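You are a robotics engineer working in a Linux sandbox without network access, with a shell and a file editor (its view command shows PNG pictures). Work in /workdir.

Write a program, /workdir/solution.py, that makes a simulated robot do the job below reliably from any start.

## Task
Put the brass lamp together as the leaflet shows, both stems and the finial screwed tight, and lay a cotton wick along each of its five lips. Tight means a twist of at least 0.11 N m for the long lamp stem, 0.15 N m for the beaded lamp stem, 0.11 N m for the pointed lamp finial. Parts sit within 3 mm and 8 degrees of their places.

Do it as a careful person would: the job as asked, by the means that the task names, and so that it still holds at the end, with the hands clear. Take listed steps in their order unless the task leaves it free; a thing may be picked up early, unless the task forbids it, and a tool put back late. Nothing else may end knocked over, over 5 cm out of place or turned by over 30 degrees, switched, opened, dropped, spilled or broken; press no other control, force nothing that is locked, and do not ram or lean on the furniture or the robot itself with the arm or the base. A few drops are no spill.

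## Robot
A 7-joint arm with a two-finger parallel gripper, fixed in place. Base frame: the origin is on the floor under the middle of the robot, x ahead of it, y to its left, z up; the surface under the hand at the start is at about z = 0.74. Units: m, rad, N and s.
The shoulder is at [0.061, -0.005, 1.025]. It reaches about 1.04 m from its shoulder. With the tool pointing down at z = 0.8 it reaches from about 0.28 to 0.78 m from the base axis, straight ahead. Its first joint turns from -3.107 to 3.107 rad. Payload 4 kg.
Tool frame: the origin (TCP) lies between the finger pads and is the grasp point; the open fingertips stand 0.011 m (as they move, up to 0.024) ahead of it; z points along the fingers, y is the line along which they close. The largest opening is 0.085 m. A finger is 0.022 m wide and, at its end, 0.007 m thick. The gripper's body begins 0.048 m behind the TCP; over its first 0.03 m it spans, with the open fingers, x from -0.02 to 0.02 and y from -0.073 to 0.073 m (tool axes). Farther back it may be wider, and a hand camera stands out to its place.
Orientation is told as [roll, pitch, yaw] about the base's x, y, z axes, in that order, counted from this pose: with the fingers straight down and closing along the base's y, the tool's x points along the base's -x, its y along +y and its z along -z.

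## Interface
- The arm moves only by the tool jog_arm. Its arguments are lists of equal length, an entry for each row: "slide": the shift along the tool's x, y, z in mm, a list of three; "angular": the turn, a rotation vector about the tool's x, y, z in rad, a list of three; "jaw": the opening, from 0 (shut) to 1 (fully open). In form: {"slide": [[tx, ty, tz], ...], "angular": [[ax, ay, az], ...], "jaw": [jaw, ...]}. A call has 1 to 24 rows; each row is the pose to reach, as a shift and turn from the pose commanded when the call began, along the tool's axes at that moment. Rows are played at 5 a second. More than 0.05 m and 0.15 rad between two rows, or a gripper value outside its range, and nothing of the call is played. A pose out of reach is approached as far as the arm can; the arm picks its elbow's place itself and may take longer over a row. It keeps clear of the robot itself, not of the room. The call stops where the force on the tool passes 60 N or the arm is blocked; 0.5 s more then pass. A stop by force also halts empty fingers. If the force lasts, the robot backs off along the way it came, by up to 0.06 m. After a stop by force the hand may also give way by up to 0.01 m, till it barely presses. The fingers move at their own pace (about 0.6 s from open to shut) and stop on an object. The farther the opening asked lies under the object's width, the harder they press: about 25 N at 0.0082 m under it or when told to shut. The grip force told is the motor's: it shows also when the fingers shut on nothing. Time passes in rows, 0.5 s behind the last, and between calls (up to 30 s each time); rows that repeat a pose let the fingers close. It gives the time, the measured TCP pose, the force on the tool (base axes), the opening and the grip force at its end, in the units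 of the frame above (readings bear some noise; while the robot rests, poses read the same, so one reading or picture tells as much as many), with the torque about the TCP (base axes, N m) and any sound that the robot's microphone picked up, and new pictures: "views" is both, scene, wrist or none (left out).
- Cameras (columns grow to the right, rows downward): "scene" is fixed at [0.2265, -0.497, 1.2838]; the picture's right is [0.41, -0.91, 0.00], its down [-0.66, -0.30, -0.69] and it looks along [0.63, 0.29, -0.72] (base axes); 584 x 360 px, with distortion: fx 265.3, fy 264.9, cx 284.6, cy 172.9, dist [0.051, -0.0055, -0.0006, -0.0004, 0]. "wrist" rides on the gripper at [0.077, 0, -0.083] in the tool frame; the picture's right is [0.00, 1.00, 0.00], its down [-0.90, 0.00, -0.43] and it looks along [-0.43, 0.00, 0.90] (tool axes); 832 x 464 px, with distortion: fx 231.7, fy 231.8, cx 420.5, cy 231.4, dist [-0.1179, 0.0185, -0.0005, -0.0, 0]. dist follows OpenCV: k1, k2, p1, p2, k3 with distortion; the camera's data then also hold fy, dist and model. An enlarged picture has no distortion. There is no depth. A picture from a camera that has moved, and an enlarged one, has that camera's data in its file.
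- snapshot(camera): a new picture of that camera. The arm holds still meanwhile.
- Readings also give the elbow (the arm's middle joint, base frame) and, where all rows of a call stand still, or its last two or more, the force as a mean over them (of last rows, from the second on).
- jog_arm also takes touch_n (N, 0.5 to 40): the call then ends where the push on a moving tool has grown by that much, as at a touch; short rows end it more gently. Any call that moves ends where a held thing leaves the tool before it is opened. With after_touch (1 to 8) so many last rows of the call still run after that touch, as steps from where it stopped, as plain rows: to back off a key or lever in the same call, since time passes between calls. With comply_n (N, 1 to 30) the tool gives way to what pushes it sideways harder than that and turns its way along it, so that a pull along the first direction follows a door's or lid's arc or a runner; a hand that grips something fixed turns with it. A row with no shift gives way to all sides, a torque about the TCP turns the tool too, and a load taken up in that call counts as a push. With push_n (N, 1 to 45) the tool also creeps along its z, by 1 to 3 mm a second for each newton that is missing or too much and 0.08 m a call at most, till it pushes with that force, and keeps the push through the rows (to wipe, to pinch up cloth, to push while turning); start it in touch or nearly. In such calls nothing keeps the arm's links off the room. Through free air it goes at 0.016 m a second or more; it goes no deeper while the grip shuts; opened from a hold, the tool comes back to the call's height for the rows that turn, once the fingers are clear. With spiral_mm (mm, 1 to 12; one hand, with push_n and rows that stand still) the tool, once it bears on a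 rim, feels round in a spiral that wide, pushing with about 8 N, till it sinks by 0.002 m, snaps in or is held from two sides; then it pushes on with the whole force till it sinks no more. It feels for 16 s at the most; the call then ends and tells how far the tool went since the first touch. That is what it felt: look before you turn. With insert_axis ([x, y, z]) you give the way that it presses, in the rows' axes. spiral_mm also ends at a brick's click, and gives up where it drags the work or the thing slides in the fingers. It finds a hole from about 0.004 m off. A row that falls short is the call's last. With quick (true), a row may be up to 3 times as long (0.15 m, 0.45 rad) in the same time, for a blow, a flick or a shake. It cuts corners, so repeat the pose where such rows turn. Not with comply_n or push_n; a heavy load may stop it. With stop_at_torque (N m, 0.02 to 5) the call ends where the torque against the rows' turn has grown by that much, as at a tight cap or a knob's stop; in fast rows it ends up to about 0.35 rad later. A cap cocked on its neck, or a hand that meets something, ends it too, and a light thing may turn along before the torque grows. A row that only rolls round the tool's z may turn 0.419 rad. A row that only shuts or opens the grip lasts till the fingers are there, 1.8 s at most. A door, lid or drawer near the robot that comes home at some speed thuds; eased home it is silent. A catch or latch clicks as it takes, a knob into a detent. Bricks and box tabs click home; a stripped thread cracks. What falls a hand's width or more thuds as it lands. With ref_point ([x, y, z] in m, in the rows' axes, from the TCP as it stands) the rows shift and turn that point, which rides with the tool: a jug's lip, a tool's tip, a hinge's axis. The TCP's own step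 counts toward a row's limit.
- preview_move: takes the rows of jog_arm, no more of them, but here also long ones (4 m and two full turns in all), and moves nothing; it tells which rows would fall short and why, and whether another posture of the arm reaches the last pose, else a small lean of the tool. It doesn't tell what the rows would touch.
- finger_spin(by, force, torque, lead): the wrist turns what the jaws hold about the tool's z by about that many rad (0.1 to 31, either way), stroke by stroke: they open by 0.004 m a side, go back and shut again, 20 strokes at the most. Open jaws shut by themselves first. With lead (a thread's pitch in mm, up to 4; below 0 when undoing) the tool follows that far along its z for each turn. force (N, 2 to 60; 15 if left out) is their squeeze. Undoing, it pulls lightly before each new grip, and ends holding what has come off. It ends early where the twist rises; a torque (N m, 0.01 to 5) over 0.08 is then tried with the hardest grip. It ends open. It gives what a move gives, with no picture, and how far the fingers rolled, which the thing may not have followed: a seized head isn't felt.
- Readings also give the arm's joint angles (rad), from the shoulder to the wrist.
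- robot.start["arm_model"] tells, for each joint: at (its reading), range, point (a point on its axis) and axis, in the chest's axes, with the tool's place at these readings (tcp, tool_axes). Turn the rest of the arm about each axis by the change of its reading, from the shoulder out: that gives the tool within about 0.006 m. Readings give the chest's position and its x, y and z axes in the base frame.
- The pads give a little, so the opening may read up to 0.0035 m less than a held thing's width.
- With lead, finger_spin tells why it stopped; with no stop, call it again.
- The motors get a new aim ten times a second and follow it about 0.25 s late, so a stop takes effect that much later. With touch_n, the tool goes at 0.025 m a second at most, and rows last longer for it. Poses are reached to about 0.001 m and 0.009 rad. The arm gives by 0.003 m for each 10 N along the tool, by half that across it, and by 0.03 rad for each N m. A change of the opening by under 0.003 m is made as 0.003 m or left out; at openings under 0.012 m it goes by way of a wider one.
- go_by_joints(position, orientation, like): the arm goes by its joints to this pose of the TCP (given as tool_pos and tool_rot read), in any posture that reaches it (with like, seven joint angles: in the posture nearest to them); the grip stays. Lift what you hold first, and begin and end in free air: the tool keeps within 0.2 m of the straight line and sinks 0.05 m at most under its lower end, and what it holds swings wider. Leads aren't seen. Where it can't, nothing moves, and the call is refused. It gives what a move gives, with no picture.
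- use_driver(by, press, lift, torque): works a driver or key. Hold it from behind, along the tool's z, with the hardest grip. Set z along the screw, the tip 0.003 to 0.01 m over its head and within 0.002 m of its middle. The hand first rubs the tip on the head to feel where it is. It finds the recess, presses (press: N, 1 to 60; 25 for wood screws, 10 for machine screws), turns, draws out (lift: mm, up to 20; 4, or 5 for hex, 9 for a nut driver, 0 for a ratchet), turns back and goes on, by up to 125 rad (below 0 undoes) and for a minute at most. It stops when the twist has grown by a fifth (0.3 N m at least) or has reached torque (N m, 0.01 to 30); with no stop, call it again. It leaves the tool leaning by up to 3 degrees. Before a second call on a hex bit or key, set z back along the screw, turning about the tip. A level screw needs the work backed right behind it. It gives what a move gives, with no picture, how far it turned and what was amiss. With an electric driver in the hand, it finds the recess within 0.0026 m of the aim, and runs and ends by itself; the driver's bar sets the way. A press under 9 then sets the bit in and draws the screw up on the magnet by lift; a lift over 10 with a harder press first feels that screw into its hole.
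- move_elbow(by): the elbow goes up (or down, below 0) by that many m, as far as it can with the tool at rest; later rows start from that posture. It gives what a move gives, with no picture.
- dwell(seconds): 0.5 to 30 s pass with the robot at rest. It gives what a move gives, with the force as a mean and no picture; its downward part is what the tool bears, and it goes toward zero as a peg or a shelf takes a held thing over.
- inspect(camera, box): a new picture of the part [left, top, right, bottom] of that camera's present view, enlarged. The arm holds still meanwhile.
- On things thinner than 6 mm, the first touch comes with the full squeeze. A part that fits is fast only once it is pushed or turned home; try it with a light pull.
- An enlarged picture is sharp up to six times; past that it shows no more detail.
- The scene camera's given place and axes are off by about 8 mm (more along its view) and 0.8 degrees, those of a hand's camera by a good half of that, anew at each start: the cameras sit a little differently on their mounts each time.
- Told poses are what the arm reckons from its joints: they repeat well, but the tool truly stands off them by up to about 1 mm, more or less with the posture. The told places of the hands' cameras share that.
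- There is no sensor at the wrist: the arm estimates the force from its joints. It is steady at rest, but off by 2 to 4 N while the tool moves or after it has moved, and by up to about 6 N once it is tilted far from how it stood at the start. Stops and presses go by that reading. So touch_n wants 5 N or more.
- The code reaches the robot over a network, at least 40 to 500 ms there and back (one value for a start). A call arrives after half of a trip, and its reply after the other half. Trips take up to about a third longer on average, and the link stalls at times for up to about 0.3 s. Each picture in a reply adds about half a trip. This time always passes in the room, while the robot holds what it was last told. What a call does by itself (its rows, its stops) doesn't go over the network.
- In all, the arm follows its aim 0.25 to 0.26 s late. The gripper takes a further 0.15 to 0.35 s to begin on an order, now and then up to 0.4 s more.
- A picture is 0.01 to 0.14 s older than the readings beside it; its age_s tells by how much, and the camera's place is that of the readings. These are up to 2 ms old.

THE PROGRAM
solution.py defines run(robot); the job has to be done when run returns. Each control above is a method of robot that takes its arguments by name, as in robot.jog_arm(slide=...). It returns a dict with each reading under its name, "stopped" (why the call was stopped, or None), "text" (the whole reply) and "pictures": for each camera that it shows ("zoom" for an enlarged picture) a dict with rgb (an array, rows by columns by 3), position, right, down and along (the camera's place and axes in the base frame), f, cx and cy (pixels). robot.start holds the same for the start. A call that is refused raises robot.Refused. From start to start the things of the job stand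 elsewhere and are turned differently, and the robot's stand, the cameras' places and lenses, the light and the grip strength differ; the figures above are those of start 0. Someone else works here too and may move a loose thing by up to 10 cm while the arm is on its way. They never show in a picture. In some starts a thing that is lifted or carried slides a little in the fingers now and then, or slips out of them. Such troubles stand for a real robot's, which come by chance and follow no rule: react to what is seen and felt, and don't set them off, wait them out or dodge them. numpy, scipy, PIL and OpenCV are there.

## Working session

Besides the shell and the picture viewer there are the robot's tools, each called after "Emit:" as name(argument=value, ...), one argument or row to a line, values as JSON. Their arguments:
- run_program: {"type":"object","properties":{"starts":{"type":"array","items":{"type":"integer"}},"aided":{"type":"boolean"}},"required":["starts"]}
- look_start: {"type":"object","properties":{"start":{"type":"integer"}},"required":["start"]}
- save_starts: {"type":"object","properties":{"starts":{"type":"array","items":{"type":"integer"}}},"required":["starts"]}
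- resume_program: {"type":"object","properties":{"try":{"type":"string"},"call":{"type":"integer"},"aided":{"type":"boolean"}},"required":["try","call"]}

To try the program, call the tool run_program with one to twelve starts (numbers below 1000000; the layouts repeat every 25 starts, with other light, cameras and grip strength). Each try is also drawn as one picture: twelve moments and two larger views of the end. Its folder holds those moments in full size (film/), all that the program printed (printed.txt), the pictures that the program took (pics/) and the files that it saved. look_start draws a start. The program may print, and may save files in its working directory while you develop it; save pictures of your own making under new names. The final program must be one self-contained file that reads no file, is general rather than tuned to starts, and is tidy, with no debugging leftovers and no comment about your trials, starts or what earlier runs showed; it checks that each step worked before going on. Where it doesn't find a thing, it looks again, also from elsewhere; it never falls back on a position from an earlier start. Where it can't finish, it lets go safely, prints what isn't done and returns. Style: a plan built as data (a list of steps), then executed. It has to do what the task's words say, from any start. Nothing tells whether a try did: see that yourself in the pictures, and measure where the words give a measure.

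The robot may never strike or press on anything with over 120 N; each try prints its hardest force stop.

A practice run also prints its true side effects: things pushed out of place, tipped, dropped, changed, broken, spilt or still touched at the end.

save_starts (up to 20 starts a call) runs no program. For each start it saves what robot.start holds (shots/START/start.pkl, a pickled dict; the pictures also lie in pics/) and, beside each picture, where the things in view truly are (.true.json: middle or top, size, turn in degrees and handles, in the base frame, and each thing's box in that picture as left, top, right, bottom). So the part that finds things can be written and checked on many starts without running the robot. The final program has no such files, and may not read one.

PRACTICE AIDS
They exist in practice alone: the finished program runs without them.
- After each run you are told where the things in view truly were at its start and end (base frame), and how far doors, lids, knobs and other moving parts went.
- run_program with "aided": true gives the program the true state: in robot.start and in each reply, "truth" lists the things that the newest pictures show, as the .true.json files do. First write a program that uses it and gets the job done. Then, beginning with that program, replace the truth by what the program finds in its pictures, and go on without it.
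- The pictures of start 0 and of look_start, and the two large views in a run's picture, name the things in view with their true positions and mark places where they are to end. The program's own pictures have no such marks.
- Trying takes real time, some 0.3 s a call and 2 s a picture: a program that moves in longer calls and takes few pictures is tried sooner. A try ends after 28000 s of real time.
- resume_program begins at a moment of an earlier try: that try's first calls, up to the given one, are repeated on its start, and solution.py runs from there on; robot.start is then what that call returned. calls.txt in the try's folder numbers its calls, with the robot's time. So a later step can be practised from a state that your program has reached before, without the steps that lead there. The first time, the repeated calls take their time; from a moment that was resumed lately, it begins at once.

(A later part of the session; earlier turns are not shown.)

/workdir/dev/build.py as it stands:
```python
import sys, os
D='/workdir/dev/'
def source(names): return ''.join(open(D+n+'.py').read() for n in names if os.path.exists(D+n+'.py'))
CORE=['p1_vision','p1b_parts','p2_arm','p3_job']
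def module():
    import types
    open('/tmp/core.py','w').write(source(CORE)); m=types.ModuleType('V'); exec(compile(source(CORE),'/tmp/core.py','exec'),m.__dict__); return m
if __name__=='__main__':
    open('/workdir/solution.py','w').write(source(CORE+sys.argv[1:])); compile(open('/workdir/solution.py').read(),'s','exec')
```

```bash
cd /workdir; python3 dev/build.py; r=$(ls -d runs/062*); grep -E "DROP|RESULT|retry|DETOUR|TROUBLE|STOP.*(blocked|force on the tool passed|reach)|MOVED" $r/dbg.txt | sed -E 's/ +/ /g; s/(\.[0-9])[0-9]+/\1/g' | cut -c1-200
```

```text
[313] DROP 0 [131.8 6.6 80. ]
[313] DETOUR [131.8 6.6 80. ] lift 40 [-80. 138.5 0. ] room start 24 straight 11 legs 21 22
[326] DETOUR [141.0 41.8 99.0] lift 0 [-80. 138.5 0. ] room start 1 straight -14 legs -2 50
[332] retry something is in the way to the wick
[332] DETOUR [133.0 -3.3 60.8] lift 0 [ 0. 160. 0.] room start 14 straight -16 legs 10 56
[334] DETOUR [100.2 -51.2 84.4] lift 40 [-40. -69.2 0. ] room start 31 straight 2 legs 23 26
[341] TROUBLE sight the wick 2 is not where it was
[341] TROUBLE measure the wick 2 is not where it was
[341] retry the wick 2 is not where it was
[342] DETOUR [105.5 -0.1 108.2] lift 40 [ 0. 120. 0.] room start 16 straight 7 legs 15 25
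[349] DETOUR [ 99. -55.6 90.5] lift 40 [-40. -69.2 0. ] room start 27 straight 5 legs 18 26
[360] DETOUR [129.3 -2.0 55.4] lift 40 [ -80. -138.5 0. ] room start 26 straight 0 legs 19 25
[364] RESULT 0 ok2 [131.7 -2.0 3.1] heading -4 [('foot', [601, -12, 765]), ('wick', [505, -12, 1117]), ('wick', [585, -46, 952]), ('wick', [564, -7, 952])]
[364] DROP 1 [96.5 52.7 80. ]
[365] jog_arm STOP stopped in row 17: the force on the tool passed its limit at 66 N (the {'t': 1024.0, 'tool_pos': [0.7, 0.0, 0.8], 'wrist_force': [2.0, 0.2, -0.2], 'width': 0.0} 
[365] TROUBLE d1 stopped in row 17: the force on the tool passed its limit at 66 N (the readings are from after the stop); the commanded pose is now the measured one
[366] DETOUR [129.5 -1.9 60.2] lift 40 [ -80. -138.5 0. ] room start 26 straight -1 legs 18 26
[373] DETOUR [130.4 -2.5 42.3] lift 40 [ -80. -138.5 0. ] room start 28 straight 7 legs 15 26
[385] DROP 1 [96.5 52.7 80. ]
[387] jog_arm STOP stopped in row 12: the force on the tool passed its limit at 67 N (the {'t': 1088.0, 'tool_pos': [0.7, 0.0, 0.8], 'wrist_force': [1.0, -0.7, 2.3], 'width': 0.0} 
[387] TROUBLE d1 stopped in row 12: the force on the tool passed its limit at 67 N (the readings are from after the stop); the commanded pose is now the measured one
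[404] DROP 1 [96.5 52.7 80. ]
[406] jog_arm STOP stopped in row 9: the force on the tool passed its limit at 64 N (the {'t': 1135.7, 'tool_pos': [0.7, 0.0, 0.8], 'wrist_force': [2.3, 0.8, -0.1], 'width': 0.0} 
[406] TROUBLE d1 stopped in row 9: the force on the tool passed its limit at 64 N (the readings are from after the stop); the commanded pose is now the measured one
```

```bash
cd /workdir; ls; ls dev; wc -l dev/p*.py solution.py dev/final_v9.py; ls runs | tail -8
```

```text
dev
pics
runs
shots
solution.py
start0
base.py
build.py
cam.py
creep.py
dbg.py
dragtest.py
droptest.py
ev.sh
fall.py
fartest.py
final_v6.py
final_v7.py
final_v8.py
final_v9.py
fitprof.py
fw.py
inject.py
lateral.py
liptest.py
loose.py
m.pkl
m9.pkl
mislay.py
mkresume.py
mont.py
one.py
p1_vision.py
p1_vision_v5.py
p1b_parts.py
p2_arm.py
p2_arm_v5.py
p3_job.py
p3_job_v1.py
p3_job_v2.py
p3_job_v3.py
p3_job_v4.py
p3_job_v5.py
pm.py
prof.py
repick.py
resume.py
shifttest.py
siftba.py
t1.py
t2.py
t3.py
t4.py
tools.py
topple.py
twist2.py
twistset.py
wcreep.py
wdrop.py
wicktest.py
ws.py
yawset.py
yawtest.py
   576 dev/p1_vision.py
   557 dev/p1_vision_v5.py
    20 dev/p1b_parts.py
   189 dev/p2_arm.py
   188 dev/p2_arm_v5.py
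   746 dev/p3_job.py
   426 dev/p3_job_v1.py
   529 dev/p3_job_v2.py
   618 dev/p3_job_v3.py
   630 dev/p3_job_v4.py
   646 dev/p3_job_v5.py
     6 dev/pm.py
     9 dev/prof.py
  1531 solution.py
  1493 dev/final_v9.py
  8164 total
058_start72
058_start73
058_start88
058_start89
059_start70
060_start70
061_start70
062_start78
```

```bash
cd /workdir; cat dev/p3_job.py | sed -n 1,420p
```

```text
# ---------------------------------------------------------------- the job

# Heights: of the part's seat over the table, of the thread it runs down, and, over its own underside, of the
# place where the pads press it and of the lowest place that the fingertips may reach.
Part = namedtuple('Part', 'shape seat thread pinch tips width')
PARTS = {
    'long stem': Part(LONG_STEM, seat=42 * MM, thread=3.7 * MM, pinch=50 * MM, tips=32 * MM, width=30 * MM),
    'ring': Part(RING, seat=110 * MM, thread=0, pinch=8 * MM, tips=2.2 * MM, width=56 * MM),
    'beaded stem': Part(BEADED_STEM, seat=126 * MM, thread=3.7 * MM, pinch=52 * MM, tips=39 * MM, width=28 * MM),
    'dish': Part(DISH, seat=182 * MM, thread=0, pinch=13 * MM, tips=6.5 * MM, width=23 * MM),
    'bowl': Part(BOWL, seat=200 * MM, thread=0, pinch=21 * MM, tips=15 * MM, width=23 * MM),
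    'finial': Part(FINIAL, seat=226 * MM, thread=7 * MM, pinch=26 * MM, tips=14 * MM, width=27 * MM),
}
THREAD_PITCH = 1.25 * MM
RACK_HEIGHT = 21 * MM
LIP_SLOPE = 0.17
LIP_MIDDLE = np.array([39.3, 0, 12.3]) * MM
LIP_TIP = np.array([59, 0, 16]) * MM - LIP_MIDDLE
LEAFLET_LEAN = 0.33
SLANT = 0.6
FREE_AIR = [0.42, 0.0, TABLE + 0.42]
YAWS = np.arange(36) * np.pi / 18

# Where the hand looks over the table from: x, y and the turn of the wrist.
STATIONS = [(0.58, 0.0, 0.0), (0.56, -0.25, 0.0), (0.56, 0.25, 0.0), (0.40, 0.0, 0.0),
            (0.55, -0.1, 1.4), (0.55, 0.1, -1.4), (0.38, -0.3, 0.7), (0.38, 0.3, -0.7)]

# Where it looks at the foot from to calibrate its camera: offset from the foot, turn of the wrist and lean.
PLUMB = (0.0, 0.0, 0.0)
CALIBRATION_LOOKS = [((0, 0.1, 0.23), 2.0, PLUMB), ((0, -0.1, 0.23), 2.0, PLUMB), ((0, 0, 0.16), 2.0, PLUMB),
                     ((0, 0, 0.16), 0.7, PLUMB), ((0, 0, 0.16), -0.7, PLUMB), ((0, 0, 0.16), -2.0, PLUMB),
                     ((0, 0.06, 0.17), -1.6, (-0.35, 0, 0)), ((0, -0.06, 0.17), -1.6, (0.35, 0, 0)),
                     ((-0.06, 0, 0.17), -1.6, (0, -0.35, 0)), ((0, -0.05, 0.16), -1.6, PLUMB)]


def hand_spheres(opening):
    """Middles (tool frame) and radii of spheres that cover the gripper and its camera."""
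    side, tip = opening / 2 / MM, finger_reach(opening) / MM
    half = [(0, side + 2, tip - 11, 11), (0, side + 5, 0, 13), (0, side + 10, -20, 18), (0, side + 16, -40, 22),
            (0, 48, -65, 26), (77, 25, -90, 28)]
    spheres = np.array(half + [(x, -y, z, r) for x, y, z, r in half]
                       + [(0, 0, -95, 45), (0, 0, -150, 50), (0, 0, -220, 50), (45, 0, -100, 30)]) * MM
    return spheres[:, :3], spheres[:, 3]


def box_round(shape, pose, margin):
    """Points that take in the shape at the pose, with a margin."""
    points = pose.apply(np.vstack(shape.patches))
    return np.vstack([points + margin * heading(k * np.pi / 2) for k in range(4)])


def upright(position, yaw=0.0):
    return Pose(position, turn(yaw * UP))


def grip(part, pose, yaw, pitch):
    """The hand that takes the part at that yaw about its axis, with the fingers pitched against the axis."""
    R = turn_onto(UP, pose.axis) @ turn(yaw * UP) @ FINGERS_DOWN @ turn([0, pitch, 0])
    if pose.tilt < LYING:
        pinch, up, room = pose.apply(part.pinch * UP), pose.axis, part.pinch - part.tips
    else:
        pinch, up, room = pose.apply(part.shape.middle), UP, 9 * MM
    bite = (room - 11 * MM * abs(up @ R[:, 0])) / -(up @ R[:, 2])
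    return Pose(pinch + R[:, 2] * (bite - finger_reach(part.width)), R)


def pointing(pose):
    """The heading of a lying thing's axis."""
    return np.arctan2(pose.axis[1], pose.axis[0])


def amiss(lies):
    """How far a wick, at that pose in its lip's frame, is off its place: 1 is as far as it may be."""
    return max(np.linalg.norm(lies.apply(WICK.middle)) / (3 * MM), np.arccos(min(lies.axis[0], 1)) / np.radians(8))


class Job:
    """The steps of the job, with what is known: where things are, what the hand holds and how it holds it."""

    def __init__(self, robot):
        self.robot, self.arm = robot, Arm(robot)
        self.shapes = {'lamp': Stack([(FOOT, Pose([0, 0, 0]))]), **{name: part.shape for name, part in PARTS.items()}}
        self.shapes.update({f'wick {k + 1}': WICK for k in range(5)})
        self.places, self.laid, self.tried, self.nudges = {}, {}, [], []
        self.stations = deque(STATIONS)
        self.table, self.back = TABLE, 0.0
        self.held = self.hold = self.first_hold = self.home = None

    # ---- getting about

    def obstacles(self, *but):
        """Points on all the things whose places are known, but for those named."""
        clouds = [pose.apply(np.vstack(self.shapes[name].patches))
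                  for name, pose in self.places.items() if name not in but]
        return np.vstack(clouds + [[[0, 0, 0]]])

    def judge(self, opening, *but):
        """A cost for hand poses: it grows near things, the table, the leaflet, the arm's limits and earlier grips."""
        arm, things = self.arm, cKDTree(self.obstacles(*but))
        middles, radii = hand_spheres(opening)

        def cost(hand):
            spheres, wrist = hand.apply(middles), arm.wrist_angle(hand)
            height = spheres[:, 2] - self.table
            to_leaflet = self.back + LEAFLET_LEAN * height - spheres[:, 0]
            to_table = np.where(radii > 20 * MM, height + 15 * MM, 1.0)
            room = np.min(np.minimum.reduce([things.query(spheres)[0], to_leaflet, to_table]) - radii)
            alike = np.array([hand.R[:, 1] @ old.R[:, 1]
                              for old in self.tried if np.linalg.norm(hand.p - old.p) < 0.03])
            return (100 * max(0.025 - room, 0) + arm.strain(hand) + np.sum(alike ** 4 + 0.3 * alike)
                    + 0.1 * abs(wrist) + 0.05 * abs(wrist - arm.reply['joint angles'][6]))

        return cost

    def gauge(self, opening, *but):
        """A measure for ways through poses that are turned alike: the least room from hand and load to things."""
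        things = cKDTree(self.obstacles(*but))
        middles, radii = hand_spheres(opening)
        if self.held:
            load = self.hold.apply(np.vstack(self.shapes[self.held].patches))[::23]
            middles, radii = np.vstack([middles, load]), np.r_[radii, np.full(len(load), 5 * MM)]

        def room(*poses):
            track = np.vstack([np.linspace(start.p, end.p, 2 + int(np.linalg.norm(end.p - start.p) / (10 * MM)))
                               for start, end in zip(poses, poses[1:])])
            return np.min(things.query(middles @ poses[0].R.T + track[:, None])[0] - radii)

        return room

    def way_up(self, hand, level, opening):
        """The poses that lead from this one up to the level: straight, or out and round the lamp beside it."""
        def way(lift, shift):
            out = hand.shifted(lift * UP + shift)
            return [hand.shifted(lift * UP), out, self.arm.drawn_in(out.shifted(UP * max(level - out.p[2], 0)))]

        straight = way(0, 0)[-1:]
        if ('lamp' not in self.places or hand.p[2] > self.table + PARTS['bowl'].seat
                or np.linalg.norm(flat(hand.p - self.places['lamp'].p)) < 45 * MM):
            return straight
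        to_lamp = self.gauge(opening, *self.places.keys() - {'lamp'})
        if to_lamp(hand, *straight) > min(to_lamp(hand, hand) - 1 * MM, 15 * MM):
            return straight
        room, cost = self.gauge(opening), self.judge(opening)

        def risk(poses):
            near = max(15 * MM - room(hand, *poses[:2]), 0) + max(25 * MM - room(*poses[1:]), 0)
            return 300 * near + cost(poses[1]) + 5 * np.linalg.norm(poses[1].p - poses[0].p) - 10 * poses[0].p[2]

        return min((way(lift, size * heading(yaw))
                    for lift in (0, 0.02, 0.04) for size in (0.04, 0.08, 0.12, 0.16) for yaw in YAWS[::3]), key=risk)

    def hang(self, hand):
        """How far the gripper and its load reach down under the TCP."""
        middles, radii = hand_spheres(self.arm.opening)
        load = self.hold.apply(np.vstack(self.shapes[self.held].patches)) if self.held else middles
        return max(np.max(radii - middles @ hand.R[2]), np.max(-load @ hand.R[2]))

    def travel(self, goal, opening=None):
        """Up, across over everything on the way, and down to the goal."""
        arm = self.arm
        points, way = self.obstacles(), flat(goal.p - arm.hand.p)
        if np.linalg.norm(way) < 10 * MM and np.linalg.norm(turn_vector(goal.R @ arm.hand.R.T)) < 0.2:
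            return arm.go(goal, opening=opening)
        nearest = arm.hand.p + np.clip((points - arm.hand.p) @ way / (way @ way + 1e-9), 0, 1)[:, None] * way
        near = np.linalg.norm((points - nearest)[:, :2], axis=1) < 0.15
        unseen = max(0.112, 0 if 'lamp' in self.places else self.shapes['lamp'].height)
        level = np.max(points[near, 2], initial=self.table + unseen) + 0.02 + max(self.hang(arm.hand), self.hang(goal))
        width = arm.width if opening is None else opening
        poses = self.way_up(arm.hand, level, max(arm.width, width)) + self.way_up(goal, level, width)[::-1]
        arm.go(*poses, goal, opening=opening, pace=0.04 if len(poses) == 2 else 0.015)

    # ---- finding things

    def survey(self, *wanted, enough=all):
        """Looks over the table, from one station after another, until the wanted things are found."""
        arm = self.arm
        for x, y, swing in list(self.stations):
            station = hand_pose([x, y, self.table], arm.bearing([x, y, 0]) + np.pi + swing)
            height = max(0.35, self.shapes['lamp'].height + self.hang(station) + 0.025)
            self.travel(arm.drawn_in(station.shifted(height * UP)), None if self.held else FULL_OPENING)
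            wide = arm.look()
            for colour in {self.shapes[name].colour for name in wanted}:
                for points in self.patches(wide, colour):
                    self.identify(wide, points, colour)
            if enough(name in self.places for name in wanted):
                return
        raise Trouble('not found: ' + ', '.join(name for name in wanted if name not in self.places))

    def patches(self, wide, colour):
        """The patches of that colour on the table; a stray wick may also lie in the bowl."""
        yield from blobs(wide, colour, self.table + 15 * MM)
        if colour == 'cotton':
            bowl = self.place_of('lamp').apply((PARTS['bowl'].seat + 15 * MM) * UP)
            yield from (points for points in blobs(wide, colour, bowl[2])
                        if np.linalg.norm(points.mean(0) - bowl) < BOWL.radius)

    def identify(self, wide, points, colour):
        """Takes a closer look at a patch of colour that is not accounted for, and notes what lies there."""
        missing = {shape: name for name, shape in self.shapes.items()
                   if shape.colour == colour and name not in self.places and name != self.held}.values()
        known = [(self.shapes[name], pose) for name, pose in self.places.items() if self.shapes[name].colour == colour]
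        if (not missing or not 0.3 < np.linalg.norm(points.mean(0)[:2]) < 0.95
                or screened(points, wide.camera.p, known + self.screens()).mean() > 0.6):
            return
        view = self.arm.zoom(np.vstack([points + 20 * MM * heading(k * np.pi / 2) for k in range(4)]))
        ranked = [(score, name, pose) for name in missing for score, pose in guesses(view, self.shapes[name], points)]
        ranked.sort(key=lambda guess: -guess[0])
        fits = [(name, locate(view, self.shapes[name], pose, 4 * MM, self.screens()))
                for score, name, pose in ranked[:4] if score > max(0.45, ranked[0][0] - 0.2)]
        for name, found in sorted(fits, key=lambda entry: (0.35 - entry[1].quality) * entry[1].count):
            shape = self.shapes[name]
            middle = found.pose.apply(shape.middle)
            flatten = np.eye(3) - 0.85 * np.outer(*[unit(middle - view.camera.p)] * 2)
            apart = all(np.linalg.norm(flatten @ (pose.apply(other.middle) - middle))
                        > 0.7 * (other.radius + shape.radius) + 4 * MM for other, pose in known)
            if believed(view, shape, found) and apart and name not in self.places:
                self.places[name] = raised_to(self.table, view, shape, found.pose)
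                self.back = max(self.back, middle[0] + shape.radius + 15 * MM)

    def screens(self):
        """The held thing, as a screen before the camera."""
        return [(self.shapes[self.held], self.arm.hand @ self.hold)] if self.held else []

    def place_of(self, name):
        """The thing's pose; if that is not known, it is looked for."""
        if name not in self.places:
            self.survey(name)
        return self.places[name]

    def sight(self, name, reach=15 * MM):
        """Measures anew where the thing is, from where the hand stands; forgets it if it is no longer there."""
        shape, pose = self.shapes[name], self.places.pop(name)
        view = self.arm.zoom(box_round(shape, pose, reach))
        found = locate(view, shape, pose, reach)
        if found.quality < SURE and not believed(view, shape, found):
            self.stations.rotate(-1)
            raise Trouble(f'the {name} is not where it was')
        self.places[name] = found.pose
        return view

    def measure(self, name, hand, rise, opening):
        """Comes down to the given rise over the grip, and fixes the thing's place from two pictures on the way."""
        arm, shape = self.arm, self.shapes[name]
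        high, cost = hand().shifted(rise + 30 * MM * UP), self.judge(opening)
        points = box_round(shape, self.places[name], 4 * MM)
        asides = [arm.drawn_in(high.shifted(flat(high.R @ [back, side, 0]) * MM))
                  for side in (50, -50) for back in (0, -30)]

        def worth(aside):
            way, shown = aside.p - high.p, arm.framing(aside, opening).shows(points).mean()
            return 5 * shown + 80 * min(abs(way @ high.R[:, 1]), 40 * MM) - 20 * np.linalg.norm(way) - cost(aside)

        self.travel(max(asides, key=worth), opening)
        self.tried.append(hand())
        far = self.sight(name, 25 * MM)
        first = self.places[name]
        arm.go(arm.drawn_in(hand().shifted(rise + 30 * MM * UP)), hand().shifted(rise))
        near = self.sight(name, 10 * MM)
        starts = triangulated(shape, near, self.places[name], far, first) + [self.places[name]]
        found = best_of(fit([near, far], shape, start, [4 * MM] * 3 + [0.1, 0.1, 0.2], 2 * MM) for start in starts)
        if found.quality < FAIR or np.linalg.norm(found.pose.apply(shape.middle) - first.apply(shape.middle)) > 20 * MM:
            raise Trouble(f'the {name} has moved')
        self.places[name] = levelled([near, far], shape, found).pose

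    def look_around(self):
        """Finds the foot and the six parts that go on it."""
        self.arm.untangle(FREE_AIR)
        self.survey('lamp', *PARTS)

    def calibrate_camera(self):
        """Finds how the hand camera sits on its mount, from pictures of the foot taken all round it."""
        arm, views = self.arm, []
        for offset, wrist, lean in CALIBRATION_LOOKS:
            position = self.place_of('lamp').p + offset
            self.travel(arm.drawn_in(hand_pose(position, arm.bearing(position) + np.pi + wrist, lean)))
            view = self.sight('lamp')
            views.append((view, self.places['lamp']))
        pose = Pose(np.median([own.p for _, own in views], axis=0))
        for _ in range(3):
            arm.mount, pose = calibrate(views, FOOT, pose, arm.mount)
            for view, _ in views:
                view.camera = view.told @ arm.mount
            views = [(view, fit([view], FOOT, pose, [4 * MM] * 3 + [0.003, 0.003, 0]).pose) for view, _ in views]
        if max(np.linalg.norm(flat(own.p - pose.p)) for _, own in views) > 1 * MM:
            arm.mount = Pose([0, 0, 0])
            raise Trouble('the pictures of the foot do not agree')
        self.places['lamp'], self.table = pose, pose.p[2]

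    # ---- taking, holding and letting go

    def close_on(self, name, width, tolerance):
        """Shuts the fingers on the thing and lifts it a little."""
        arm, opening = self.arm, self.arm.opening
        arm.jaws(0)
        if abs(arm.width - width) > tolerance:
            arm.jaws(opening)
            raise Trouble(f'the fingers did not close on the {name}')
        self.held, self.home = name, self.places.pop(name)
        self.hold = self.first_hold = arm.hand.inverse() @ self.home
        arm.go(arm.hand.shifted(UP * 30 * MM), pace=0.01)

    def reach_round(self, name, hand, rise):
        """Brings the open fingers down round the part."""
        arm = self.arm
        arm.settle(hand.shifted(rise))
        if not arm.feel_to(hand, force=8, pace=5 * MM):
            self.tried.append(hand)
            raise Trouble(f'the fingers met something on their way to the {name}')
        arm.settle(hand)

    def pick(self, name, choices):
        """Takes the part with the best of the (yaw, pitch) choices; a lying part's yaws count from its heading."""
        arm, part = self.arm, PARTS[name]
        opening, lying = part.width + 13 * MM, self.places[name].tilt > LYING
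        cost, room = self.judge(opening, name), self.gauge(opening, *self.places.keys() - {'lamp'})

        def hand(yaw, pitch):
            return grip(part, self.places[name], yaw + lying * pointing(self.places[name]), pitch)

        def rise(*choice):
            if lying:
                return -55 * MM * hand(*choice).axis
            return self.places[name].axis * (part.shape.height - part.tips + 16 * MM)

        def awkwardness(choice):
            pose = hand(*choice)
            over = pose.shifted(rise(*choice))
            near = max(10 * MM - room(pose, over, over.shifted(30 * MM * UP)), 0)
            return cost(pose) + arm.strain(over) + 300 * near + 2 * np.arccos(-pose.axis[2])

        choice = min(choices, key=awkwardness)
        self.measure(name, lambda: hand(*choice), rise(*choice), opening)
        self.reach_round(name, hand(*choice), rise(*choice))
        self.close_on(name, part.width, 4 * MM)
        self.check_hold()

    def stand_up(self, name):
        """Sets a fallen part on its base before the lamp; if need be it is first laid there to suit the arm."""
        part, lamp = PARTS[name], self.place_of('lamp').p
        cost, things = self.judge(part.width + 13 * MM, name), cKDTree(self.obstacles(name)[:, :2])
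        spots = [np.array([x, lamp[1] + y, self.table]) for x in (0.39, 0.43) for y in (-0.1, 0, 0.1)]

        def slanted(pose):
            return cost(grip(part, pose, pointing(pose), -SLANT))

        def resting(pose):
            """The pose at each spot and yaw, with the cost of leaving the held part there."""
            for spot, yaw in itertools.product(spots, YAWS):
                turned = upright([0, 0, 0], yaw) @ pose
                lowest = turned.apply(np.vstack(part.shape.patches))[:, 2].min()
                there = turned.shifted(spot - flat(turned.apply(part.shape.middle)) - lowest * UP)
                yield cost(there @ self.hold.inverse()) + 50 * max(0.1 - things.query(spot[:2])[0], 0), there

        if slanted(self.places[name]) > 1.5:
            self.pick(name, [(yaw, side * np.pi / 2 + lean)
                             for yaw, side in ((0, -1), (np.pi, 1)) for lean in np.arange(-4, 5) * 0.1])
            self.set_down(min(resting(self.home), key=lambda entry: entry[0] + slanted(entry[1]))[1])
        self.pick(name, [(0, -SLANT)])
        self.set_down(min(resting(Pose([0, 0, 0])), key=lambda entry: entry[0])[1])

    def take(self, name):
        """Finds the part and takes it from above; one that has fallen over is stood up first."""
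        if self.place_of(name).tilt > LYING:
            self.stand_up(name)
        self.pick(name, itertools.product(YAWS, np.arange(-8, 9) * 0.05))

    def check_hold(self):
        """Measures how the held part sits in the fingers."""
        arm, part = self.arm, PARTS[self.held]
        shape, pose, pinch = part.shape, arm.hand @ self.hold, part.pinch * UP
        view = arm.zoom(np.vstack([box_round(shape, pose.shifted(-drop * UP), 8 * MM) for drop in (0, 15 * MM)]))
        across, swivel = arm.hand.R[:, 0], pose.axis if shape.period else arm.hand.R[:, 1]
        slides = sorted(itertools.product(range(13), (0, -1, 1), range(-3, 4)), key=np.linalg.norm)
        starts = (nudged(pose, np.r_[3 * MM * (aside * across - drop * UP), 0.08 * swing * swivel], pinch)
                  for drop, aside, swing in slides)
        spread = [4 * MM, 0.5 * MM, 4 * MM, 0.03, 0.1, 0.1]
        fits = (fit([view], shape, start, spread, axes=arm.hand.R) for start in starts)
        found = best_of(itertools.islice(fits, 14))
        if found.quality < 0.6:
            found = best_of(itertools.chain([found], fits))
        if found.quality < FAIR:
            raise Trouble(f'the {self.held} is not seen in the fingers')
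        self.hold = arm.hand.inverse() @ found.pose
        if np.linalg.norm(self.hold.apply(pinch) - self.first_hold.apply(pinch)) > 5 * MM:
            raise Trouble(f'the {self.held} has slid in the fingers')

    def let_go(self, gap):
        """Opens the fingers by the gap and draws them up clear of what they held."""
        arm, name = self.arm, self.held
        self.places[name], self.held = arm.hand @ self.hold, None
        arm.jaws(min(arm.width + gap, FULL_OPENING))
        top = self.places[name].apply(np.vstack(self.shapes[name].patches))[:, 2].max()
        arm.go(arm.drawn_in(arm.hand.shifted(UP * (top + 35 * MM - arm.hand.p[2]))), pace=0.012)

    def set_down(self, pose):
        """Lowers the held thing to the pose until it touches, and lets go."""
        hand = pose @ self.hold.inverse()
        self.travel(hand.shifted(35 * MM * UP))
        self.arm.feel_to(hand, beyond=3 * MM)
        self.let_go(12 * MM)

    def recover(self, keep):
        """Brings the hand into free air. What it holds is put back, unless it may be kept and is well held."""
        arm = self.arm
        if self.held:
            arm.jaws(0)
            if arm.width < 2 * MM:
                self.held = None
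            elif not (keep and self.held in PARTS and self.home.tilt < LYING and attempt(self, Job.check_hold) is None):
                return self.set_down(self.home)
        rise = np.clip(self.table + 0.35 - arm.hand.p[2], 0, 60 * MM)
        arm.move(*self.way_up(arm.hand, arm.hand.p[2] + rise, arm.width), pace=0.012)
        arm.untangle(FREE_AIR)

    # ---- building

    def sight_lamp(self, *screens, lips_show=True):
        """Measures anew where the top of the lamp stands; forgets the lamp if it is no longer there.
```

```bash
cd /workdir; cat dev/p3_job.py | sed -n 420,760p
```

```text
        """Measures anew where the top of the lamp stands; forgets the lamp if it is no longer there.

        The bowl's turn is measured only where the fingers leave its lips in sight."""
        lamp, pose = self.shapes['lamp'], self.places.pop('lamp')
        view = self.arm.zoom(np.vstack([box_round(*thing, 5 * MM) for thing in ((lamp, pose), *screens)]))
        top = min(lamp.height, PARTS['finial'].seat) * UP

        def fitted(start, lean=0.002):
            spread = [3 * MM, 3 * MM, 0.3 * MM, lean, lean, 0.1 * lips_show]
            return fit([view], lamp, start, spread, 2 * MM, [*screens, *self.screens()], top)

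        found = fitted(pose)
        if lamp.period and lips_show and found.quality < 0.68:
            swings = sorted(np.arange(-0.57, 0.6, 0.06), key=abs)
            turned = best_of((fitted(pose @ upright([0, 0, 0], swing)) for swing in swings), 0.68)
            found = turned if turned.quality > found.quality + 0.03 else found
        if found.quality < DOUBTFUL:
            found = best_of([found, fitted(found.pose, lean=0.01)])
        if found.quality < 0.38:
            raise Trouble('the lamp is not where it was')
        base = flat(found.pose.apply(top)) + self.table * UP
        self.places['lamp'] = upright(base, found.pose.yaw if lamp.period else 0)
        return view

    def put_on(self, name):
        """Lowers the held part over the stud until it rests on its seat or on the start of its thread."""
        arm, part, stud = self.arm, PARTS[name], self.shapes['lamp'].height

        def hand_for(yaw, height):
            return upright(self.places['lamp'].p + height * UP, yaw) @ self.hold.inverse()

        def aside(yaw):
            hand = hand_for(yaw, stud + 25 * MM)
            return arm.drawn_in(hand.shifted(-75 * MM * unit(flat(hand.R[:, 0]))))

        lip = arm.bearing(self.place_of('lamp').p)
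        cost = self.judge(arm.width, 'lamp')
        yaw = min(lip + np.arange(5) * BOWL.period if part.shape.period else YAWS,
                  key=lambda yaw: cost(hand_for(yaw, stud + 25 * MM)) + cost(hand_for(yaw, part.seat)))
        self.travel(aside(yaw))
        self.check_hold()
        self.sight_lamp()
        arm.go(hand_for(yaw, stud + 25 * MM), hand_for(yaw, stud + 10 * MM), pace=0.02)
        self.check_hold()
        arm.settle(hand_for(yaw, stud + 5 * MM), self.hold.p)
        arm.feel_to(hand_for(yaw, part.seat + part.thread), beyond=5 * MM, pace=1.5 * MM)
        self.check_hold()
        off = (arm.hand @ self.hold).p - self.places['lamp'].p - (part.seat + part.thread) * UP
        if abs(off[2]) > 2.5 * MM or np.linalg.norm(flat(off)) > 1.8 * MM:
            raise Trouble(f'the {name} does not go onto the stud')
        self.let_go(12 * MM)

    def on_stud(self, name):
        """Looks at the lamp aslant; gives the part's pose on it, over its seat, or None if it is not there."""
        arm, part, lamp = self.arm, PARTS[name], self.place_of('lamp')
        seat = lamp.p + part.seat * UP
        expected = self.places.pop(name, Pose(seat))
        level = self.table + max(self.shapes['lamp'].height, part.seat + part.shape.height) + 40 * MM
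        hands = [hand_pose(flat(lamp.p) + level * UP - 40 * MM * heading(yaw), yaw) for yaw in YAWS]
        self.travel(arm.drawn_in(min(hands, key=self.judge(FULL_OPENING))), FULL_OPENING)
        view = self.sight_lamp((part.shape, expected))
        seat = self.places['lamp'].p + part.seat * UP
        swings = sorted(np.arange(-0.6, 0.62, 0.08), key=abs) if part.shape.period else [0]
        starts = [upright(seat + rise * UP, expected.yaw + swing) for swing in swings for rise in (0, 3.5 * MM, 7 * MM)]

        def fits(play, lean):
            return (fit([view], part.shape, start, [play, play, 5 * MM, lean, lean, 0.1]) for start in starts)

        found = best_of(fits(0.4 * MM, 0.01))
        if found.quality < DOUBTFUL:
            found = best_of(itertools.chain([found], fits(1.2 * MM, 0.03)))
        return found.pose.shifted(-seat) if found.quality > FAIR else None

    def tighten(self, name, gap, twist_needed):
        """Spins the part down the gap to its seat, until it takes well over the twist that is needed."""
        arm, part = self.arm, PARTS[name]
        pose = self.places[name] = Pose(self.places['lamp'].p + UP * (part.seat + gap))
        opening, rise = part.width + 13 * MM, UP * (part.shape.height - part.tips + 10 * MM)
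        hand = min((grip(part, pose, yaw, 0) for yaw in YAWS), key=self.judge(opening, name, 'lamp'))
        self.travel(arm.drawn_in(hand.shifted(rise)), opening)
        self.reach_round(name, hand, rise)
        spare, tight = -2 * np.pi * gap / THREAD_PITCH, False
        while not tight and spare < 30:
            torque = twist_needed + (0.16 if spare < 8 else 0.08)
            reply = arm.note(self.robot.finger_spin(by=24, force=15, torque=torque, lead=THREAD_PITCH / MM))
            arm.aim, arm.opening = arm.hand, arm.width
            spare += max(reply['fingers rolled'], 2)
            tight = 'rose to the torque' in (reply['stopped'] or '')
        arm.go(arm.drawn_in(arm.hand.shifted(rise)), pace=0.012)
        if not tight:
            raise Trouble(f'the {name} does not come tight')

    def fit_part(self, name, twist_needed=0.0):
        """Puts the part on the lamp, unless it is on the stud already, and screws it tight if it has a thread."""
        part = PARTS[name]
        sits = None if self.held or self.away(name) else self.on_stud(name)
        if sits is None:
            if not self.held:
                self.take(name)
            self.put_on(name)
            sits = self.on_stud(name)
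        if sits is not None and part.thread:
            self.tighten(name, np.clip(sits.p[2], 0, part.thread), twist_needed)
            sits = self.on_stud(name)
        if sits is None or abs(sits.p[2]) > 2.2 * MM or sits.tilt > 0.08:
            raise Trouble(f'the {name} is not seen on its seat')
        member = self.shapes.pop(name), upright(part.seat * UP, sits.yaw - self.places['lamp'].yaw)
        self.shapes['lamp'] = Stack(self.shapes['lamp'].members + [member])

    def away(self, name):
        """Whether the thing is known to be somewhere else than on the lamp."""
        return name in self.places and np.linalg.norm(flat(self.places[name].p - self.place_of('lamp').p)) > 20 * MM

    # ---- wicks

    def wicks(self):
        """The names of the wicks that are not yet laid."""
        return [name for name, shape in self.shapes.items() if shape is WICK and name not in self.laid.values()]

    def wick_grip(self, name, end, pitch, roll):
        """The hand that pinches the wick, its camera toward that end; a fingertip corner dips between the rails."""
        pose = self.places[name]
        along, middle = pose.axis * end, pose.apply(WICK.middle)
        across = unit(np.cross(along, UP))
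        on_rails = abs(middle[2] - self.table - RACK_HEIGHT) < 3 * MM and abs(along[2]) < 0.1
        corner = [7.5 * MM, 0, 2.5 * MM + on_rails * min(17 * pitch, 3) * MM]
        frame = Pose(middle, np.c_[along, across, np.cross(along, across)] @ turn([roll, 0, 0]))
        return frame @ Pose(corner, turn([0, -pitch, 0])) @ Pose([-11 * MM, 0, -finger_reach(5 * MM)])

    def lip(self, number):
        """The frame of a lip's wick: its middle, with x outward along it. Lip 0 points away from the robot."""
        bowl = self.place_of('lamp') @ next(pose for shape, pose in self.shapes['lamp'].members if shape is BOWL)
        farthest = self.arm.bearing(bowl.p) + wrap(bowl.yaw - self.arm.bearing(bowl.p), BOWL.period)
        return upright(bowl.p, farthest + BOWL.period * number) @ Pose(LIP_MIDDLE, turn([0, -LIP_SLOPE, 0]))

    def over_lip(self, number, hold):
        """The hand that holds the wick in line with the lip, its fingertips just clear of the bowl's rim."""
        lip, along = self.lip(number), hold.axis * np.sign(hold.axis[0])
        R = lip.R @ np.diag([1, -1, -1]) @ turn_onto(along, np.array([1.0, 0, 0]))
        hand = Pose(lip.apply([1.2 * MM, 0, 0]) - R @ hold.apply(WICK.middle), R)
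        tip = hand.apply([11 * MM, 0, finger_reach(5 * MM)])
        return hand.shifted(UP * (self.table + PARTS['bowl'].seat + 19 * MM - tip[2]))

    def ease_down(self, hand, point=(0, 0, 0)):
        """Comes down the last few millimetres to the pose, and stops short where the fingertips touch."""
        arm = self.arm
        arm.settle(hand.shifted(7 * MM * UP), point)
        if arm.feel(-7 * MM * UP, 6, pace=1.5 * MM):
            arm.move(arm.hand.shifted(0.5 * MM * UP))

    def take_wick(self, number):
        """Takes a loose wick, with the grip that best suits the lip it is meant for."""
        arm, opening = self.arm, 16 * MM
        if not any(name in self.places for name in self.wicks()):
            self.survey(*self.wicks(), enough=any)
        loose = [name for name in self.wicks() if name in self.places]
        judge, room = self.judge(opening, *loose), self.gauge(opening, *loose)

        def cost(choice):
            name, _, pitch, roll = choice
            hand = self.wick_grip(*choice)
            laying = self.over_lip(number, hand.inverse() @ self.places[name]).shifted(20 * MM * UP)
            return (judge(hand) + arm.strain(laying) + abs(pitch - LIP_SLOPE) + 4 * abs(roll)
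                    - 10 * np.linalg.norm(flat(self.places[name].p)))

        def clear(hand):
            return room(hand, hand.shifted(60 * MM * UP)) > -1.5 * MM

        choices = itertools.product(loose, (1, -1), np.arange(0.1, 0.56, 0.07), np.arange(-4, 5) * 0.04)
        choices = [choice for choice in choices if clear(self.wick_grip(*choice))]
        if not choices:
            self.places = {name: pose for name, pose in self.places.items() if name not in loose}
            self.stations.rotate(-1)
            raise Trouble('the fingers cannot get at the wick')
        name, end, pitch, roll = min(choices, key=cost)
        outward = self.places[name].axis * end

        def hand():
            return self.wick_grip(name, np.sign(self.places[name].axis @ outward), pitch, roll)

        self.measure(name, hand, 28 * MM * UP, opening)
        if not (clear(hand()) and arm.feel_to(hand().shifted(7 * MM * UP), pace=5 * MM)):
            raise Trouble('something is in the way to the wick')
        self.ease_down(hand())
        self.close_on(name, 5.5 * MM, 2.5 * MM)
        centred = turn_onto(self.hold.axis, unit(self.hold.axis * [1, 0, 1])) @ self.hold.R
        self.hold = Pose(self.hold.apply(WICK.middle) * [1, 0, 1] - centred @ WICK.middle, centred)

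    def check_wick_hold(self):
        """Measures, against the bowl, how far along the held wick sits in the fingers."""
        arm, pose = self.arm, self.arm.hand @ self.hold
        view = arm.zoom(box_round(WICK, pose, 10 * MM))
        starts = (pose.shifted(slide * pose.axis) for slide in (0, 5 * MM, -5 * MM))
        spread = [4 * MM, 0.5 * MM, 0.3 * MM, 0, 0.02, 0.02]
        found = best_of((fit([view], WICK, start, spread, 3 * MM, axes=arm.hand.R) for start in starts), FAIR)
        if found.quality > FAIR:
            self.hold = self.hold.shifted(self.hold.axis * ((found.pose.p - pose.p) @ pose.axis))

    def put_in_lip(self, number):
        """Brings the held wick in from the side, clear of the finial, and lets it go just over the lip."""
        arm, hand, name = self.arm, self.over_lip(number, self.hold), self.held
        outward = unit(flat(self.lip(number).R[:, 0]))
        aside = min((side * 50 * MM * np.cross(UP, outward) for side in (1, -1)),
                    key=lambda shift: arm.stretch(hand.shifted(shift)))
        self.travel(arm.drawn_in(hand.shifted(aside + 85 * MM * UP)))
        self.sight_lamp()
        hand = self.over_lip(number, self.hold)
        near = hand.shifted(6 * MM * outward + 18 * MM * UP)
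        arm.go(arm.drawn_in(near.shifted(aside + 10 * MM * UP)), near, hand.shifted(7 * MM * UP), pace=0.02)
        self.sight_lamp(lips_show=False)
        self.check_wick_hold()
        self.ease_down(self.over_lip(number, self.hold), self.hold.apply(WICK.middle))
        self.let_go(6.5 * MM)
        del self.places[name]
        arm.go(near, opening=0.06)

    def in_lip(self, number):
        """Looks at the lip; gives the pose of the wick that lies along it, in the lip's frame, or None."""
        arm, lip = self.arm, self.lip(number)
        self.travel(arm.drawn_in(hand_pose(lip.p + 115 * MM * UP, lip.yaw + np.pi)), 0.06)
        self.sight_lamp()
        lip = self.lip(number)
        pose = lip @ Pose([-WICK.height / 2, 0, 0], turn([0, np.pi / 2, 0]))
        view = arm.zoom(box_round(WICK, pose, 15 * MM))
        starts = (overlap(view, WICK, nudged(pose, np.r_[0, 0, 0, swing * UP], WICK.middle), 10 * MM)[1]
                  for swing in (0, 0.12, -0.12))
        spread = [4 * MM, 4 * MM, 0.5 * MM, 0, 0.02, 0.1]
        found = best_of(fit([view], WICK, start, spread, axes=lip.R) for start in starts)
        return lip.inverse() @ found.pose if believed(view, WICK, found) else None

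    def push_end(self, number, opening, start, goal):
        """Moves the fingertips' inner edge from start to goal (level frame at the lip), just over the lip's tip."""
        arm, lip = self.arm, self.lip(number)
        outward = np.cross(heading(arm.bearing(lip.p)), UP)

        def hand(place, lean):
            edge = hand_pose(upright(lip.p, lip.yaw).apply([*place, LIP_TIP[2]]), lip.yaw + np.pi, lean * outward)
            return edge @ Pose([11 * MM, 0, -finger_reach(opening)])

        lean = min(np.arange(20) * 0.02, key=lambda lean: lean + arm.strain(hand(start, lean).shifted(30 * MM * UP)))
        start, goal = hand(start, lean), hand(goal, lean)
        arm.go(start.shifted(30 * MM * UP), pace=0.02)
        arm.go(start.shifted(10 * MM * UP), opening=opening, pace=0.01)
        self.ease_down(start)
        arm.feel(flat(goal.p - arm.hand.p), 6, pace=1 * MM)
        back = start.p - goal.p
        arm.go(arm.hand.shifted(0.3 * back), arm.hand.shifted(0.5 * back + 20 * MM * UP), pace=0.005)

    def nudge_wick(self, number, lies):
        """Pushes the wick's outer end inward or to the lip's middle, whichever helps more; tells whether it did."""
        x, y, z = lies.apply(WICK.height * UP)
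        flush = WICK.height / 2 + 0.3 * MM
        pushed_in = lies.shifted([min(flush - x, 0), 0, 0])
        centred = Pose(lies.p - [0.8 * MM, 0, 0], turn_onto(lies.axis, unit([x, 0, z] - lies.p)) @ lies.R)
        if min(amiss(pushed_in), amiss(centred)) > amiss(lies) - 0.1:
            return False
        self.nudges.append(number)
        if amiss(pushed_in) < amiss(centred):
            self.push_end(number, 0, (x + 3 * MM, y), (flush, y))
        else:
            x = max(x - 6 * MM, LIP_TIP[0])
            self.push_end(number, 12 * MM, (x, y), (x, -3.5 * MM * np.sign(y)))
        return True

    def lay_wick(self, number):
        """Lays a wick along the lip, unless one lies there already; gives its pose in the lip's frame."""
        self.places.pop(self.laid.pop(number, None), None)
        lies = None if all(name in self.places for name in self.wicks()) else self.in_lip(number)
        if lies is None:
            self.take_wick(number)
            self.put_in_lip(number)
            lies = self.in_lip(number)
        while lies and amiss(lies) > 0.75 and self.nudges.count(number) < 4 and self.nudge_wick(number, lies):
            lies = self.in_lip(number)
        if lies is None:
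            raise Trouble('the wick is not seen in the lip')
        self.laid[number] = next(name for name in self.wicks() if name not in self.places)
        self.places[self.laid[number]] = self.lip(number) @ lies
        return lies

    def look_over(self):
        """Sees once more that every wick lies in its place, and takes the hand away."""
        off = sum(amiss(self.lay_wick(number)) > 1 for number in range(5))
        self.travel(hand_pose([0.4, self.places['lamp'].p[1], self.table + 0.36], np.pi))
        if off:
            raise Trouble(f'{off} of the wicks lie off their places')


PLAN = [
    ('find the parts', Job.look_around, ()),
    ('calibrate the camera', Job.calibrate_camera, ()),
    ('screw the long stem onto the foot', Job.fit_part, ('long stem', 0.11)),
    ('slide the ring on', Job.fit_part, ('ring',)),
    ('screw the beaded stem on', Job.fit_part, ('beaded stem', 0.15)),
    ('slide the dish on', Job.fit_part, ('dish',)),
    ('slide the bowl on', Job.fit_part, ('bowl',)),
    ('screw the finial on', Job.fit_part, ('finial', 0.11)),
    *((f'lay a wick along lip {k + 1}', Job.lay_wick, (lip,)) for k, lip in enumerate((2, 3, 1, 4, 0))),
    ('see that every wick lies in its place', Job.look_over, ()),
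]
ATTEMPTS = 10


def attempt(job, step, *arguments):
    """Runs the step; gives what went wrong, or None."""
    try:
        step(job, *arguments)
    except (Trouble, job.robot.Refused, LookupError, ValueError, cv2.error) as trouble:
        return trouble
    return None


def run(robot):
    """Works through the plan, and backs off to try again where a step fails."""
    job = Job(robot)
    for k, (text, step, arguments) in enumerate(PLAN):
        for left in reversed(range(ATTEMPTS)):
            trouble = attempt(job, step, *arguments)
            if trouble is None:
                break
            print(f'{text}: {trouble}')
            for _ in range(3):
                if attempt(job, Job.recover, left % 2 == 1) is None:
                    break
        else:
            print('Not done: ' + '; '.join(text for text, _, _ in PLAN[k:]))
            return
```

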